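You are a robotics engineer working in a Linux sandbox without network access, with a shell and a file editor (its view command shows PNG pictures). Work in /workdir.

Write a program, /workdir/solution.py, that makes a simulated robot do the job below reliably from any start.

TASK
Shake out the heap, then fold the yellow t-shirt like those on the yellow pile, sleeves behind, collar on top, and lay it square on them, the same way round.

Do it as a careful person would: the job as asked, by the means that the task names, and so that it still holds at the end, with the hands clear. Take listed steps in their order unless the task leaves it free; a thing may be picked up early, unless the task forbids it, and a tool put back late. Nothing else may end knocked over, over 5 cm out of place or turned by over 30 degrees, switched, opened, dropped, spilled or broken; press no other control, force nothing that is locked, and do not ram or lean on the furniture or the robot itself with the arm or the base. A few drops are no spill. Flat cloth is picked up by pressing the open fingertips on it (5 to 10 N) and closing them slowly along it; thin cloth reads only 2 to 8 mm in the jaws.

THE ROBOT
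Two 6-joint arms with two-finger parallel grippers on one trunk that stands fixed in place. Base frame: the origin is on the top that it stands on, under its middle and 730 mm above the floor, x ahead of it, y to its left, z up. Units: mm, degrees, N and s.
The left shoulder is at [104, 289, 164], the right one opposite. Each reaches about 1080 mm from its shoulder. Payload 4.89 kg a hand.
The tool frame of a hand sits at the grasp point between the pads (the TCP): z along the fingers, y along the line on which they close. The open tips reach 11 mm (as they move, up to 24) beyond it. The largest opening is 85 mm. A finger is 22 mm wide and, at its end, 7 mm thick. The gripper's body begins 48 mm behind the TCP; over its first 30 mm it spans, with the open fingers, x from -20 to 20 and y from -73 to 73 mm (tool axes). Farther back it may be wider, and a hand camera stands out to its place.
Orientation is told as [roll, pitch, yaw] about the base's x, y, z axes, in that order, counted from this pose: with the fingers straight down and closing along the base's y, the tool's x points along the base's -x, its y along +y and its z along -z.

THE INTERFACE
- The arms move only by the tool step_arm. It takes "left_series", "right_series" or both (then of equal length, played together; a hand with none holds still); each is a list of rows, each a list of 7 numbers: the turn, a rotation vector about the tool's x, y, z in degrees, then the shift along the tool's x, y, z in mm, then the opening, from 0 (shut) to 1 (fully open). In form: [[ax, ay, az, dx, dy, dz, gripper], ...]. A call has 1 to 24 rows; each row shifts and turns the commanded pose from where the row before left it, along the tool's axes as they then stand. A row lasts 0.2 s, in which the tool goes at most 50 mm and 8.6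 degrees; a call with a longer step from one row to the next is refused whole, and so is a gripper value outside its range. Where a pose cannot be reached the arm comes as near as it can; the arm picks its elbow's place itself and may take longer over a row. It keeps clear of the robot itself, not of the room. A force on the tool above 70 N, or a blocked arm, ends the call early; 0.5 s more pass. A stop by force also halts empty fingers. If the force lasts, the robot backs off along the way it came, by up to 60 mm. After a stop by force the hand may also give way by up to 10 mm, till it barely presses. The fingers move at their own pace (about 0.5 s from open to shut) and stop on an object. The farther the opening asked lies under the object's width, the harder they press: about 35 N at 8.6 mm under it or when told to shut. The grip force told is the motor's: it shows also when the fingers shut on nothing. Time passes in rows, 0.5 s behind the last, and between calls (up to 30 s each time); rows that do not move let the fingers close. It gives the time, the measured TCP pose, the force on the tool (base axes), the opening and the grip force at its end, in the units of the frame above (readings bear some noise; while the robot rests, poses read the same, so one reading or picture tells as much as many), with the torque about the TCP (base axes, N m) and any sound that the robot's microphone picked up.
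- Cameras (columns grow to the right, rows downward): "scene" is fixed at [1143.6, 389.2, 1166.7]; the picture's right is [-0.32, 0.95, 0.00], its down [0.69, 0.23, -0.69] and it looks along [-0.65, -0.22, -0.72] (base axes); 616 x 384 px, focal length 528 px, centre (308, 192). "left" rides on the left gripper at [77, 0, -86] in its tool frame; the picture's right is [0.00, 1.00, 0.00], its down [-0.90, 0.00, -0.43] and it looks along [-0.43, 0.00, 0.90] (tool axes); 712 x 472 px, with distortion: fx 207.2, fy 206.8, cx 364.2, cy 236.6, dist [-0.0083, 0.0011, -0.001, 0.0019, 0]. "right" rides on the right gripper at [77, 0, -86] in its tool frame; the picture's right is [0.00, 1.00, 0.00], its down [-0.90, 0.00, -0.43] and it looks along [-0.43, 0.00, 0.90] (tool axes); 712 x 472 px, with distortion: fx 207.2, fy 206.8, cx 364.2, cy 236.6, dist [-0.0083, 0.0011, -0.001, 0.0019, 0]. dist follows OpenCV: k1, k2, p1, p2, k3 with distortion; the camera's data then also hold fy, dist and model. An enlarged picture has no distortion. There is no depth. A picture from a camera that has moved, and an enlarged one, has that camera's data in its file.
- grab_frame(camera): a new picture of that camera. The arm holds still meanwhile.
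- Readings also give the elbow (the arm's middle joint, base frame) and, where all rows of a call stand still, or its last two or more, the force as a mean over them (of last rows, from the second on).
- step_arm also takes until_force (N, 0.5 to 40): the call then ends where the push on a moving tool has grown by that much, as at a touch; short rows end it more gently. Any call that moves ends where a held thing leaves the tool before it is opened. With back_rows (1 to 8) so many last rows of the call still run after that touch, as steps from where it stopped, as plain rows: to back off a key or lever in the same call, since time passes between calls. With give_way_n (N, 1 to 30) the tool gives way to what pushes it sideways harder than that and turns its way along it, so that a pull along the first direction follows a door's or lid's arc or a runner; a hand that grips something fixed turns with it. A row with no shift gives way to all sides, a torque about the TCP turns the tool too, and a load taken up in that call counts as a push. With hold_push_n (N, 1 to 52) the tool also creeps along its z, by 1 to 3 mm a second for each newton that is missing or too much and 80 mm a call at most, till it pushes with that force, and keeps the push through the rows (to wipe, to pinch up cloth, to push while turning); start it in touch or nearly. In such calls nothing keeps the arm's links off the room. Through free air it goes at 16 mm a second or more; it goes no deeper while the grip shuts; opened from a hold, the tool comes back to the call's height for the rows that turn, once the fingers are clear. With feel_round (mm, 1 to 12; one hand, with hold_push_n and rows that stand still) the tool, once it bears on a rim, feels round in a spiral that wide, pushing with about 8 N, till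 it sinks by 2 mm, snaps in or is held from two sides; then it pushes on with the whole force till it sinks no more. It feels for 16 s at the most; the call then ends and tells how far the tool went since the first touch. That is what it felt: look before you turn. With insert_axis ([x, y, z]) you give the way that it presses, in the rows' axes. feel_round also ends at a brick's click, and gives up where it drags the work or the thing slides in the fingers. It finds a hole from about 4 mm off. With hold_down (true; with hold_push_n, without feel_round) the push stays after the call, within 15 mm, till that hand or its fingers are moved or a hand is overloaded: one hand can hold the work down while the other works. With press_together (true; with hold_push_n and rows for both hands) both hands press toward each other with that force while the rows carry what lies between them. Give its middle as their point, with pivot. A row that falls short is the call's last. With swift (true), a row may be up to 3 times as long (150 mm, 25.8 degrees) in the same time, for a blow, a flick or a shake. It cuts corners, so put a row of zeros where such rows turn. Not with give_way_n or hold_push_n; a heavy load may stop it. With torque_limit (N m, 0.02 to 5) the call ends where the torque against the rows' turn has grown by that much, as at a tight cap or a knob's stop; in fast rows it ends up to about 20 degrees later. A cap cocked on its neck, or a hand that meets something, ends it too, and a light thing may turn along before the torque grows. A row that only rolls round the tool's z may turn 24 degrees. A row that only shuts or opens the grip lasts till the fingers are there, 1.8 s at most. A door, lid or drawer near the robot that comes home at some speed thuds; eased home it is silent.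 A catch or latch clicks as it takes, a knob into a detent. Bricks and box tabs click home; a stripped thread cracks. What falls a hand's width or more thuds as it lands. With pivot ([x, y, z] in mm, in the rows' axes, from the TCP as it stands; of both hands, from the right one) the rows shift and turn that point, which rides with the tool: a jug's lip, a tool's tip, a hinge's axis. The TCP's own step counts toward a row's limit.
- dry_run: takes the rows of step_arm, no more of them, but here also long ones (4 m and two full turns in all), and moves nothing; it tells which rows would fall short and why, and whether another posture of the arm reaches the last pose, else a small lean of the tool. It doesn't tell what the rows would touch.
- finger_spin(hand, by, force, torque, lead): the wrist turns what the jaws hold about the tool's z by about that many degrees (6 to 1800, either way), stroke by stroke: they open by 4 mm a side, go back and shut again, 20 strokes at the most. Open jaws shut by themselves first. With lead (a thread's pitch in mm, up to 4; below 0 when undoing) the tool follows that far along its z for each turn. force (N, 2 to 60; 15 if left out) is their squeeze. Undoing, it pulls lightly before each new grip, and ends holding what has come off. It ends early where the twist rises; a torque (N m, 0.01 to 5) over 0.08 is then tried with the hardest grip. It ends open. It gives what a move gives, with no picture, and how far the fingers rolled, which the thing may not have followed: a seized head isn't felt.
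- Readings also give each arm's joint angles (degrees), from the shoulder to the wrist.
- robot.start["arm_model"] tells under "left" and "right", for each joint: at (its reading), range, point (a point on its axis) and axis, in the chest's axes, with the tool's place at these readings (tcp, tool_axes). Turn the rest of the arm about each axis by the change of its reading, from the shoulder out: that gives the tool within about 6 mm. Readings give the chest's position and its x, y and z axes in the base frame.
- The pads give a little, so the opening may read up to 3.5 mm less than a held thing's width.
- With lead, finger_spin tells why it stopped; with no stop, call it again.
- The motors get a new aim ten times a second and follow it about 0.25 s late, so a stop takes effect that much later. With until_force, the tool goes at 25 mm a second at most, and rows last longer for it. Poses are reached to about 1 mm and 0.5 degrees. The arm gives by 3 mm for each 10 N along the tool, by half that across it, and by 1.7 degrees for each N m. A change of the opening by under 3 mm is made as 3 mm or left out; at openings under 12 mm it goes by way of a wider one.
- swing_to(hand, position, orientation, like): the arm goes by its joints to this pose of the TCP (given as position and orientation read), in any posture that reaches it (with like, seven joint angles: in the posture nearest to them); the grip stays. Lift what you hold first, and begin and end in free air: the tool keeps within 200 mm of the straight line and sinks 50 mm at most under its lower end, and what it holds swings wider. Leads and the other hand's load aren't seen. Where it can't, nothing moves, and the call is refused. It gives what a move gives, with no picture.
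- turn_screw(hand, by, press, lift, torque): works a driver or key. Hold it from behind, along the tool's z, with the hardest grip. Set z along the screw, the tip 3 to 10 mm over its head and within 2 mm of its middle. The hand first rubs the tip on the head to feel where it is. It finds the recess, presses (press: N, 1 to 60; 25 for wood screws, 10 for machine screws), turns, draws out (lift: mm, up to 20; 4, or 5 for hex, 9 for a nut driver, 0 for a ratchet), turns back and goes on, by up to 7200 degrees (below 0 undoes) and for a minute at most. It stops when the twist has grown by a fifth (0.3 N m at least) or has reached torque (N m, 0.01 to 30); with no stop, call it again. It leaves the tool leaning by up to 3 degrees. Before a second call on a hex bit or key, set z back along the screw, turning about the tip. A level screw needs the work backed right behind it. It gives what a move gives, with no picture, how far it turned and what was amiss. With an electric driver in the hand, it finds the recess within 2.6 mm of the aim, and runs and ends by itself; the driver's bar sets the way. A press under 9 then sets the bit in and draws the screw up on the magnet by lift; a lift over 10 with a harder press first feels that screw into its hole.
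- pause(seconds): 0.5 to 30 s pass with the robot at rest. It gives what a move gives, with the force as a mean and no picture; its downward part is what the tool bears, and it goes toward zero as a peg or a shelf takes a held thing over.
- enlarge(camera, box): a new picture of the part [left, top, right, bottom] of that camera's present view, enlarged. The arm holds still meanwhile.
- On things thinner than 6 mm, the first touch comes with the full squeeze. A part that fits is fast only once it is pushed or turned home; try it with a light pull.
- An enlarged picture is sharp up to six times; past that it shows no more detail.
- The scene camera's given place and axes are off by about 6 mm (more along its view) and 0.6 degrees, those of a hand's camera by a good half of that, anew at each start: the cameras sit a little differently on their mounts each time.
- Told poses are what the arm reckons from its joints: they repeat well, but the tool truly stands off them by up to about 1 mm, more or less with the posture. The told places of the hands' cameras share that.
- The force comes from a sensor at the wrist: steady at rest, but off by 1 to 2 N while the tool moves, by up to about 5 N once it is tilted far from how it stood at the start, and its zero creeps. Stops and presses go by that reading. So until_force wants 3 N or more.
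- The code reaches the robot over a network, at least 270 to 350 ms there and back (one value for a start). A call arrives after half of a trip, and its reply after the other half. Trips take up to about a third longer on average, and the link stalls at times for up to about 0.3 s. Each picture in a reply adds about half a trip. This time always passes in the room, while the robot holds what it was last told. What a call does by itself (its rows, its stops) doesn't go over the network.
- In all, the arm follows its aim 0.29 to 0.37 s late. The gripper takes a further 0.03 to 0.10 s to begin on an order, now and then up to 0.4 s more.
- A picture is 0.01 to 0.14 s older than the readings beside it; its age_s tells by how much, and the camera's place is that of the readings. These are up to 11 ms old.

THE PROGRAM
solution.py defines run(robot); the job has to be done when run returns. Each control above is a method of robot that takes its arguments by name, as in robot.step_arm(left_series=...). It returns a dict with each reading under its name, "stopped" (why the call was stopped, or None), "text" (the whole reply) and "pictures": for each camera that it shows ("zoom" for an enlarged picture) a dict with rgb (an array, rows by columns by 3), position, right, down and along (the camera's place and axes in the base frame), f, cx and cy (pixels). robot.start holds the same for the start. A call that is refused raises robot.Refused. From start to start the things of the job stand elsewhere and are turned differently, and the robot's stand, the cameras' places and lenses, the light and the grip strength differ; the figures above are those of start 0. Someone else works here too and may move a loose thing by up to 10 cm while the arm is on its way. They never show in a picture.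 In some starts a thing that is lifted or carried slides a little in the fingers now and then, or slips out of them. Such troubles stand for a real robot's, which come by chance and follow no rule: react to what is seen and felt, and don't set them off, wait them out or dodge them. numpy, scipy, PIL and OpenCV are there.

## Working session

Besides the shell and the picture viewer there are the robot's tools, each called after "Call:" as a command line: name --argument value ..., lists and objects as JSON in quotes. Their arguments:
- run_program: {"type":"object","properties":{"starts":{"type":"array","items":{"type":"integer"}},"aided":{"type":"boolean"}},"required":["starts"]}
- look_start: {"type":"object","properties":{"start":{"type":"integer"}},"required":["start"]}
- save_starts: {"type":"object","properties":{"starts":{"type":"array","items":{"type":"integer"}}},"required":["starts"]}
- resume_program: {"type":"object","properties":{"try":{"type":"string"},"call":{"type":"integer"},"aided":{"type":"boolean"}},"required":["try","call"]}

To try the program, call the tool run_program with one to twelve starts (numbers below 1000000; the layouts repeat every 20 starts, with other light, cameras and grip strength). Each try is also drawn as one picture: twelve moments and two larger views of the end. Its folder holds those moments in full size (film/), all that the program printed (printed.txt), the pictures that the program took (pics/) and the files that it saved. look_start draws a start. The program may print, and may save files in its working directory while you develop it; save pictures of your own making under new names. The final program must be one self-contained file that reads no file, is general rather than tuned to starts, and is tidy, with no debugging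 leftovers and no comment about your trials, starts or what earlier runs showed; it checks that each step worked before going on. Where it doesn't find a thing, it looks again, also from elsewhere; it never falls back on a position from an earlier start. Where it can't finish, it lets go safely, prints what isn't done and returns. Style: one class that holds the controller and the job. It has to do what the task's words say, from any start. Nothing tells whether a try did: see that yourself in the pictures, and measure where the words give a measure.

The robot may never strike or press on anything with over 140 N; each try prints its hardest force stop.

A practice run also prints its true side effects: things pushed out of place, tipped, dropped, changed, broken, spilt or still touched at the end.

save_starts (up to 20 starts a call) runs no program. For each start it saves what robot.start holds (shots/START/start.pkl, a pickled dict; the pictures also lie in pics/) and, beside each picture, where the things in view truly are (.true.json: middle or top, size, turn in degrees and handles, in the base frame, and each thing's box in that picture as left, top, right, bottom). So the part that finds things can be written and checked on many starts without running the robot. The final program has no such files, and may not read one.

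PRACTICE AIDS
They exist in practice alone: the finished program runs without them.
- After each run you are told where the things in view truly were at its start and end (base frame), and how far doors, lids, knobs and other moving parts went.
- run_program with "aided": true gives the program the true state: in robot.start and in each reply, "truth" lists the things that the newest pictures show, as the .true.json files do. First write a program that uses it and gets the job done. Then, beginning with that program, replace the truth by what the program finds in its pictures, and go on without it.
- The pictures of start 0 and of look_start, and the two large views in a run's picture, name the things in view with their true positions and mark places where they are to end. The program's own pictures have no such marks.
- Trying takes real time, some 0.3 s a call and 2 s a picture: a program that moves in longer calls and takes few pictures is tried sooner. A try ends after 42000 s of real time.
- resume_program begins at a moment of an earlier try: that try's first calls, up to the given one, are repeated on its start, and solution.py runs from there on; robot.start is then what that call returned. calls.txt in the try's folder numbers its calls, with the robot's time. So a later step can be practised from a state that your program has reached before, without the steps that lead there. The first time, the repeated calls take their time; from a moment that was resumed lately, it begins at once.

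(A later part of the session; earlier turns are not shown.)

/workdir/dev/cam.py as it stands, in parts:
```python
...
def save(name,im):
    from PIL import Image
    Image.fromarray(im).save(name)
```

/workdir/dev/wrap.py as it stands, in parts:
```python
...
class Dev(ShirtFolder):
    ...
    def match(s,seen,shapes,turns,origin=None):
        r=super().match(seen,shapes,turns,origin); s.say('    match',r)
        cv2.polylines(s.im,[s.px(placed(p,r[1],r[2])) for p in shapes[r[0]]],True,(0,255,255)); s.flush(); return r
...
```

View /workdir/pics/a.png

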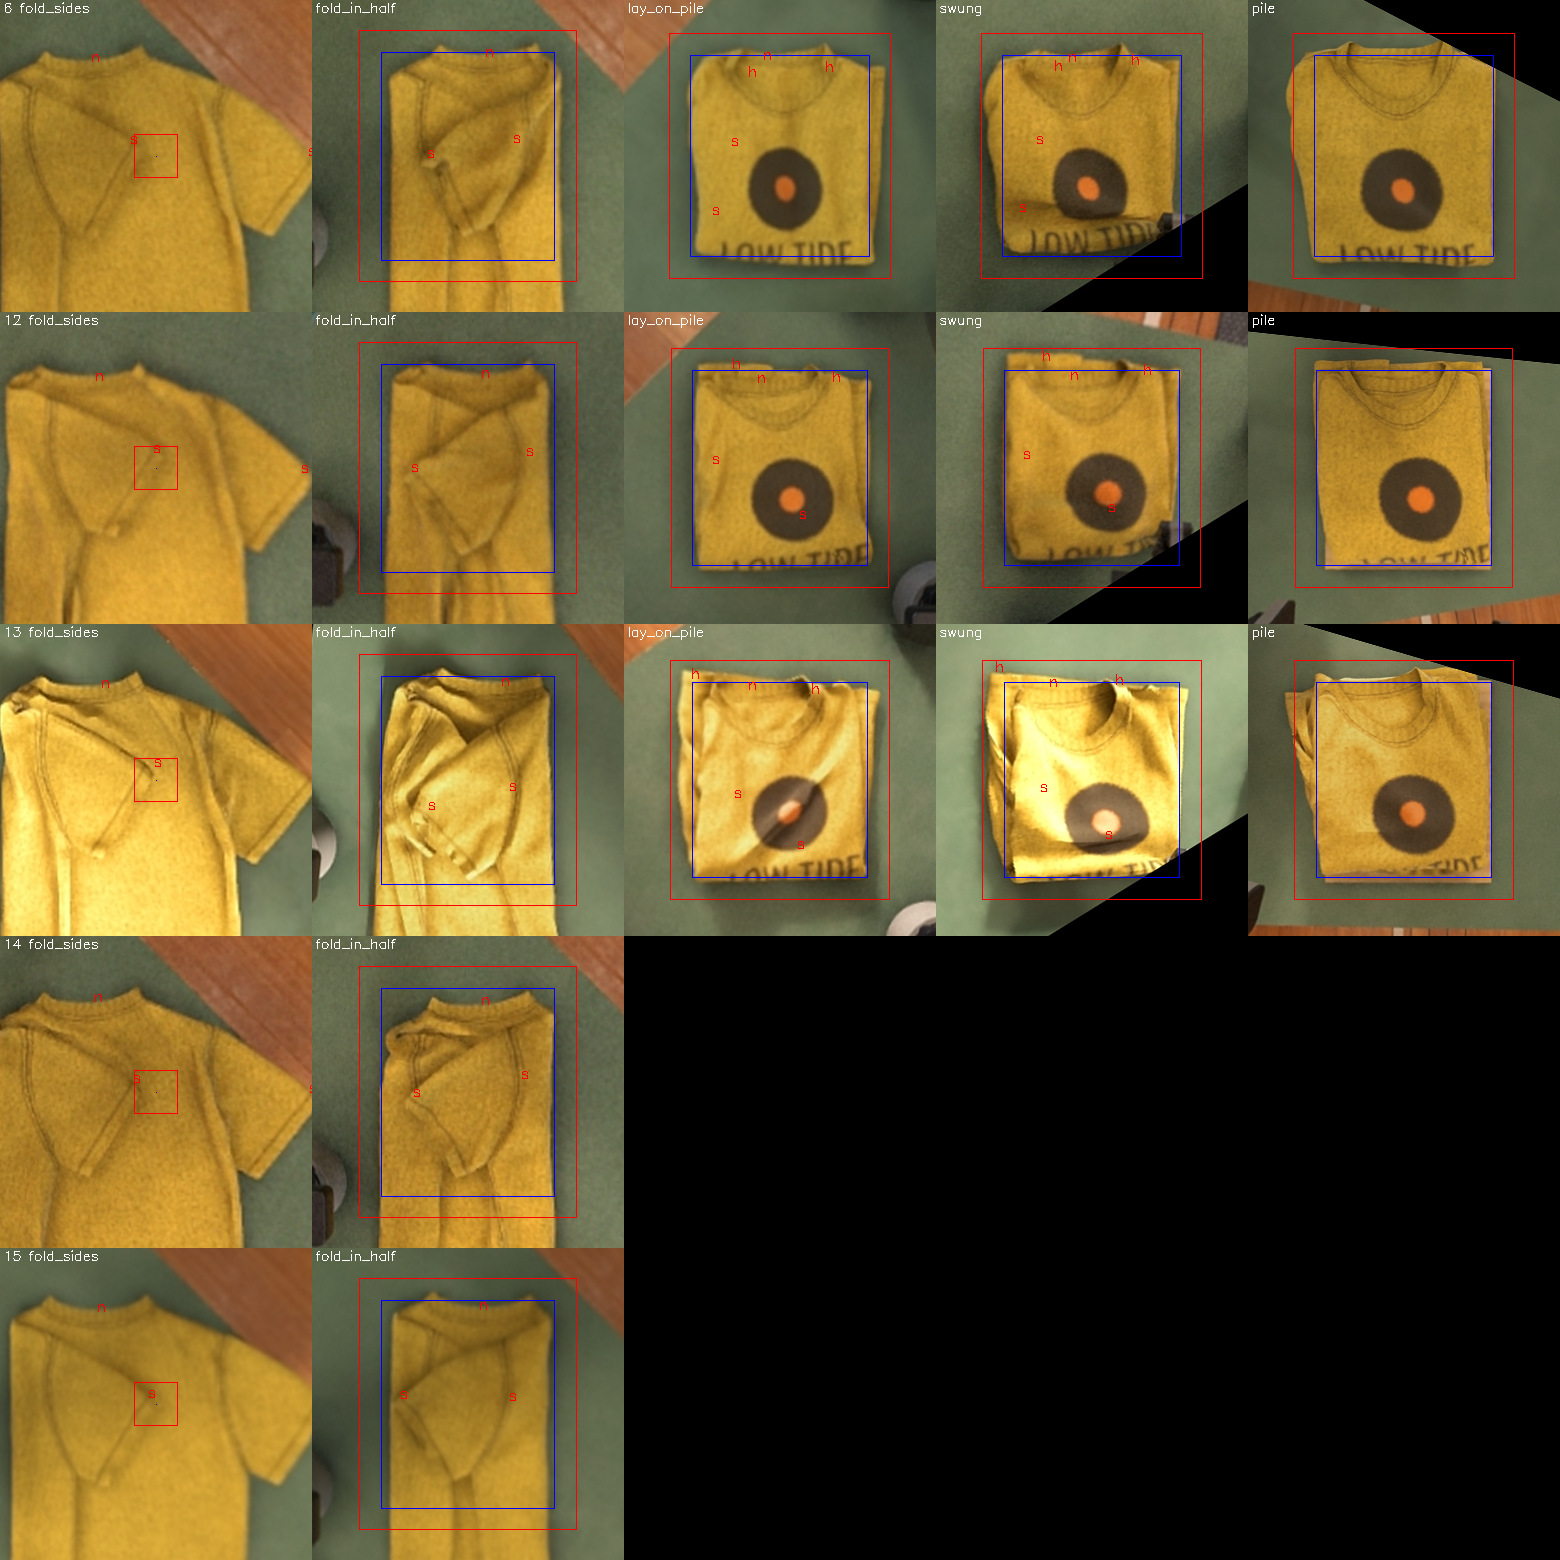

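```bash
cd /workdir; for s in 6 12 13 14 15; do echo == $s; sed -n '/view .* fold_in_half/,$p' runs/019_start$s/log.txt | grep -E 'fold_in_half|PINCH|SETB' | grep -v path | cut -c1-210; done; grep -h 'pinch_free_shoulder PINCH' runs/019*/log.txt runs/018*/log.txt; python3 - <<'E'
import glob,re
from PIL import Image,ImageDraw
ims=[]
for s in (7,12,15,6,13,14):
    d=f'/workdir/runs/019_start{s}'; L=open(d+'/log.txt').read().splitlines()
    for i,l in enumerate(L):
        m=re.match(r'    view (\d+) lay_doubled',l)
        if m:
            j=int(m[1]); nx=[x for x in L[i+1:i+14]]; nx=nx[:next((k for k,x in enumerate(nx) if 'view' in x),99)]
            t=' '.join(x.strip() for x in nx if 'match' in x or 'width' in x).replace('match','')
            a=Image.open(f'{d}/view{j:02d}.png').convert('RGB').crop((40,80,400,340)).resize((312,225),Image.LANCZOS); ImageDraw.Draw(a).text((2,2),f'{s} {j} {t}'); ims.append(a)
S=Image.new('RGB',(1560,225*-(-len(ims)//5)))
for i,a in enumerate(ims): S.paste(a,(i%5*312,i//5*225))
S.save('/workdir/pics/a.png')
E
```

```text
== 6
    view 9 fold_in_half #18 #19
[2472|162.4] fold_in_half   l[281,225,6,-179,-36,-1] F8 g50.4/1 r[142,201,6,1,-24,0] F2 g50.4/1
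[2540|165.9] fold_in_half PINCH  l[283,201,8,-179,-37,0] F13 g1.6/31 r[143,176,8,1,-24,0] F10 g3.2/38
[2646|171.8] fold_in_half   l[292,-258,19,-179,-16,-1] F1 g1.6/31 r[149,-238,20,1,-14,-28] F2 g3.2/38
[2706|174.4] fold_in_half   l[293,-307,94,-179,-16,-1] F1 g50.4/0 r[150,-288,106,1,-14,-28] F1 g50.4/0
[2722|177.4] fold_in_half   l[357,191,472,1,-4,-1] F1 g85.2/0 r[360,-187,474,0,-4,0] F1 g85.2/0
[2852|197.9] lay_on_pile PINCH  l[308,-91,12,-182,-24,-9] F8 g7.2/21 r[150,-85,10,-2,-12,-9] F5 g6.8/21
SETBACK the shirt lies up to 27 mm off square on the pile
== 12
    view 14 fold_in_half #22 #23
[3797|257.9] fold_in_half   l[107,209,6,1,-37,-1] F12 g51.2/2 r[248,218,6,181,-36,-1] F8 g50.4/1
[3827|260.7] fold_in_half PINCH  l[111,185,9,1,-36,-1] F9 g1.5/34 r[249,195,8,181,-36,-1] F11 g2.0/30
[3931|266.6] fold_in_half   l[118,-257,18,1,-15,-32] F1 g1.5/34 r[258,-262,18,181,2,-11] F2 g2.0/30
[3975|269.5] fold_in_half   l[119,-282,101,1,-39,-33] F4 g50.8/0 r[258,-287,97,181,-22,-12] F2 g50.4/0
[3979|272.1] fold_in_half   l[358,188,468,0,-4,0] F0 g85.3/0 r[355,-190,473,0,-4,0] F1 g85.3/0
[4063|292.1] lay_on_pile PINCH  l[260,-73,9,-179,-36,-10] F5 g8.0/6 r[100,-77,7,1,-24,-10] F4 g4.1/24
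== 13
    view 11 fold_in_half #22 #23
[2880|197.7] fold_in_half   l[101,200,7,6,-12,-1] F1 g50.3/0 r[239,221,5,6,-24,-2] F2 g50.3/0
[2936|200.4] fold_in_half PINCH  l[102,175,4,6,-12,-1] F11 g1.9/26 r[241,197,6,6,-24,-2] F9 g1.9/26
[3035|205.3] fold_in_half   l[139,-251,18,6,-13,-34] F1 g1.9/26 r[281,-243,17,6,-25,-9] F2 g1.9/26
[3087|208.3] fold_in_half   l[145,-301,106,6,-37,-36] F2 g50.3/0 r[286,-293,95,6,-37,-11] F2 g50.0/0
[3091|210.3] fold_in_half   l[359,189,472,0,-4,-1] F1 g85.1/0 r[360,-190,472,0,-4,0] F1 g85.1/0
[3209|231.2] lay_on_pile PINCH  l[267,-66,13,10,-34,-15] F7 g7.0/21 r[102,-95,12,10,-22,-13] F3 g3.7/14
SETBACK the shirt lies up to 41 mm off square on the pile
== 14
    view 11 fold_in_half #22 #23
[2814|198.1] fold_in_half   l[119,222,6,-1,-36,0] F14 g50.8/2 r[260,238,6,180,-36,0] F10 g50.8/2
[2859|200.8] fold_in_half PINCH  l[123,199,9,0,-36,0] F16 g3.2/11 r[262,215,8,180,-36,0] F10 g0.0/15
[2888|202.9] fold_in_half   l[121,197,105,0,-36,0] F2 g50.0/0 r[262,213,106,180,-48,0] F1 g50.4/0
[2897|205.8] fold_in_half   l[355,188,472,0,-4,0] F1 g85.1/0 r[359,-189,474,0,-4,0] F1 g85.1/0
    view 12 fold_in_half #24 #25
[2928|212.0] fold_in_half   l[124,200,4,-1,-24,0] F6 g50.4/0 r[265,219,7,179,-36,0] F12 g50.8/2
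[2999|215.5] fold_in_half PINCH  l[126,176,7,-1,-24,0] F15 g4.0/14 r[268,196,9,179,-36,0] F10 g0.0/31
[3031|217.3] fold_in_half   l[124,175,103,0,-23,0] F2 g50.4/0 r[266,194,106,179,-36,0] F2 g49.7/0
[3035|219.9] fold_in_half   l[357,189,471,0,-4,0] F1 g85.1/0 r[359,-192,471,0,-4,0] F1 g85.1/0
    view 13 fold_in_half #26 #27
[3056|225.6] fold_in_half   l[262,213,6,-180,-36,0] F14 g51.1/2 r[122,183,5,0,-24,0] F6 g50.8/2
[3116|229.2] fold_in_half PINCH  l[265,189,9,-180,-36,1] F14 g0.0/17 r[123,159,7,0,-24,0] F13 g4.3/5
[3143|231.1] fold_in_half   l[264,189,106,-180,-36,0] F2 g50.8/0 r[122,158,102,0,-24,0] F1 g50.0/0
SETBACK the shoulders could not be pinched
== 15
    view 17 fold_in_half #26 #27
[4605|311.1] fold_in_half   l[136,213,7,0,-36,-1] F14 g50.4/2 r[279,223,6,180,-36,0] F10 g50.4/2
[4646|313.8] fold_in_half PINCH  l[140,189,10,0,-36,0] F13 g2.1/29 r[282,199,8,180,-36,0] F10 g1.0/20
[4740|319.7] fold_in_half   l[136,-248,19,0,-16,-32] F3 g2.1/28 r[278,-256,19,180,-11,-9] F1 g0.7/20
SETBACK the cloth slipped out of the fingers
[1551|90.4] pinch_free_shoulder PINCH  l[417,1,3,41,0,-1] F7 g4.1/15
[3272|199.2] pinch_free_shoulder PINCH  l[422,31,2,43,0,0] F6 g4.1/10
[1411|85.2] pinch_free_shoulder PINCH  l[426,17,3,41,0,0] F10 g4.1/11
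[1428|87.9] pinch_free_shoulder PINCH  l[432,18,2,41,0,0] F9 g4.3/14
[1580|94.8] pinch_free_shoulder PINCH  l[373,17,3,46,0,0] F7 g3.8/10
[3788|234.2] pinch_free_shoulder PINCH  l[400,23,3,42,0,0] F9 g3.1/41
[1503|89.4] pinch_free_shoulder PINCH  l[374,90,2,55,0,0] F10 g4.0/12
[1418|85.9] pinch_free_shoulder PINCH  l[421,-9,3,38,0,0] F9 g6.0/22
[3218|192.7] pinch_free_shoulder PINCH  l[363,-5,3,44,0,0] F11 g4.0/29
[3710|229.0] pinch_free_shoulder PINCH  l[258,153,2,67,0,0] F9 g4.0/29
[1253|91.4] pinch_free_shoulder PINCH  l[424,28,2,46,0,0] F10 g3.5/36
[1208|91.2] pinch_free_shoulder PINCH  l[372,39,3,46,0,0] F10 g4.0/16
[1194|90.6] pinch_free_shoulder PINCH  l[319,106,2,62,0,0] F9 g4.3/8
[1156|89.8] pinch_free_shoulder PINCH  l[365,92,2,55,0,0] F7 g4.0/13
[1740|117.2] pinch_free_shoulder PINCH  l[415,-43,2,32,0,0] F6 g5.6/19
[2405|154.6] pinch_free_shoulder PINCH  l[410,-7,1,34,0,0] F7 g3.2/27
[3423|192.2] pinch_free_shoulder PINCH  l[414,-38,1,32,0,0] F9 g3.6/27
```

View /workdir/pics/a.png

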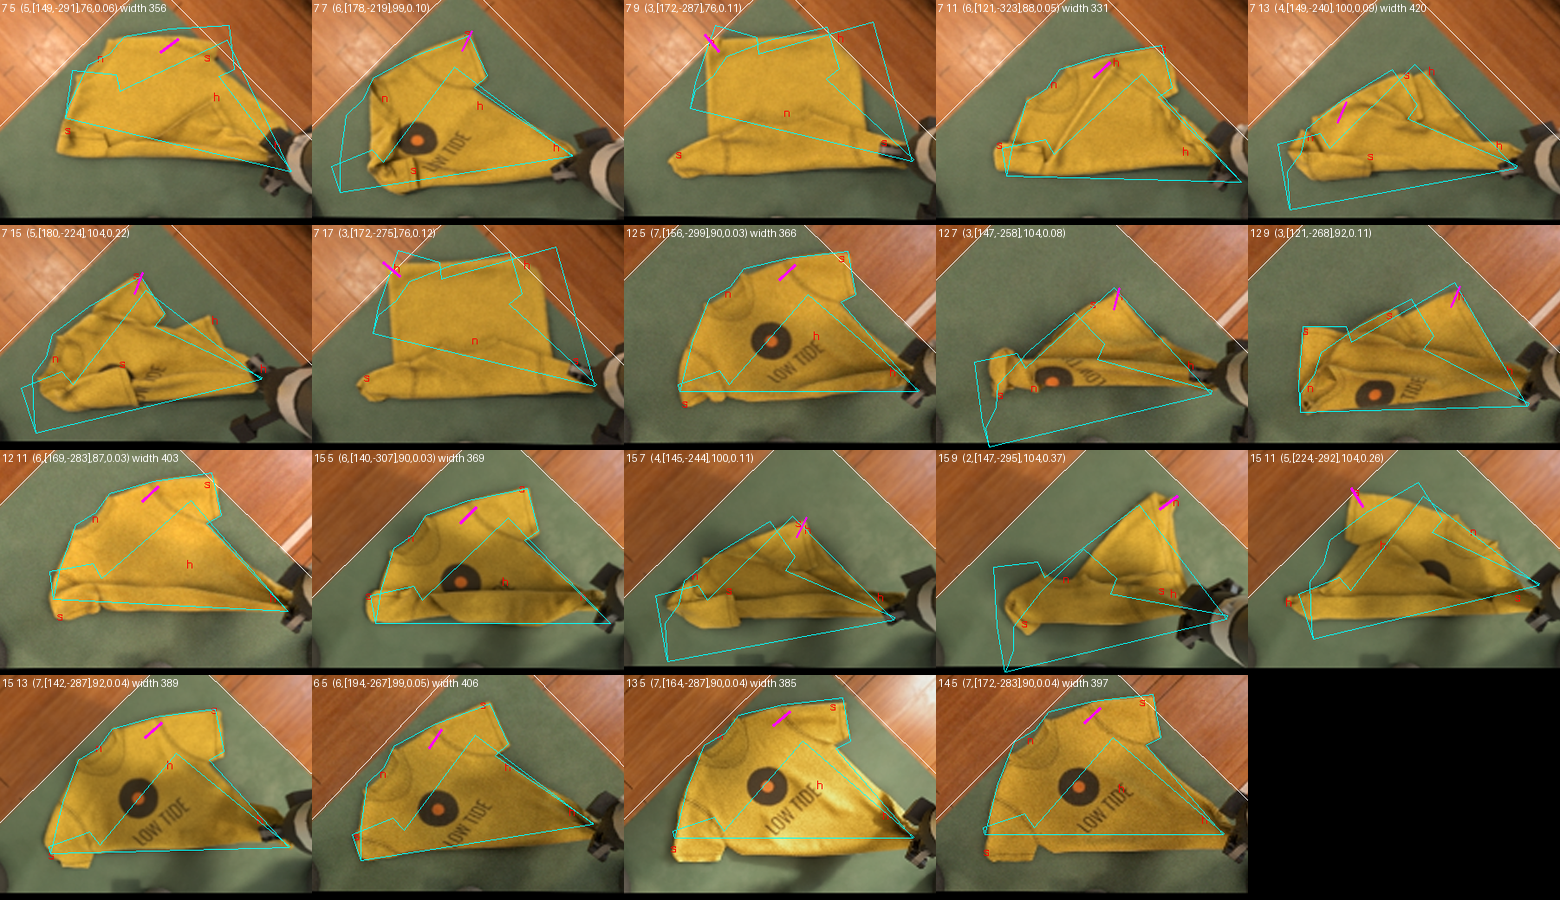

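```bash
cd /workdir; sed -n '/view 6 /,/view 11 /p' runs/019_start13/log.txt | grep -E 'truth|PINCH|crease|view' | cut -c1-170; python3 - <<'E'
from PIL import Image,ImageDraw
ims=[]
for s,ks in ((13,range(6,12)),(14,range(6,12))):
    for j in ks:
        a=Image.open(f'/workdir/runs/019_start{s}/view{j:02d}.png').convert('RGB').crop((60,80,400,340)).resize((510,390),Image.LANCZOS); ImageDraw.Draw(a).text((2,2),f'{s} {j}'); ims.append(a)
S=Image.new('RGB',(1530,390*4))
for i,a in enumerate(ims): S.paste(a,(i%3*510,i//3*390))
S.save('/workdir/pics/a.png')
E
```

```text
    view 6 fold_sides #12 #13
    crease {l:36 r:54} 20 fits {l:([222,-12],94) r:([201,-11],92)}
[1773|108.3] turn_over PINCH  l[299,168,3,-89,0,0] F7 g4.4/9 r[300,-223,3,-90,1,0] F6 g4.8/10
    truth [[167,-260,7],[397,-258,5],[481,109,-15],[264,124,10],[218,212,2]] open 0.79 top 21
    view 7 fold_sides #14 #15
    crease {l:22 r:18} 4 fits {l:([226,-14],90) r:([226,-24],90)}
[2048|127.3] turn_over PINCH  l[302,164,3,-90,0,0] F9 g4.1/36 r[305,-244,2,-89,0,0] F6 g4.1/36
    truth [[366,-253,2],[163,-255,10],[277,127,9],[470,116,2],[217,216,2]] open 0.74 top 28
    view 8 fold_sides #16 #17
    crease {l:6 r:-26} 14 fits {l:([222,-13],93) r:([202,-20],90)}
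[2302|145.3] turn_over PINCH  l[301,166,3,89,0,0] F9 g3.7/36 r[293,-237,3,89,0,0] F7 g4.1/12
    truth [[172,-252,7],[376,-256,3],[477,106,-4],[264,130,11],[216,216,2]] open 0.77 top 28
    view 9 fold_sides #18 #19
    crease {l:14 r:-6} 10 fits {l:([230,-17],93) r:([214,-24],90)}
[2515|163.6] turn_over PINCH  l[295,165,3,90,0,0] F11 g4.4/10 r[295,-239,2,90,0,0] F10 g3.7/36
    truth [[354,-254,2],[168,-255,9],[276,124,8],[462,110,1],[215,215,2]] open 0.73 top 31
    view 10 fold_sides #20 #21
    crease {l:-2.00 r:-26} 22 fits {l:([214,-13],93) r:([198,-20],90)}
    crease {l:-2.00 r:-26} 22 fits {l:([214,-13],93) r:([198,-20],90)}
[2741|182.0] fold_far_side PINCH  r[325,-238,2,-85,0,0] F6 g4.4/13 l[415,69,3,-85,0,0] F7 g3.0/36
    truth [[313,-253,14],[177,-250,8],[233,91,11],[143,60,33],[211,211,2]] open 0.53 top 33
    view 11 fold_in_half #22 #23
```

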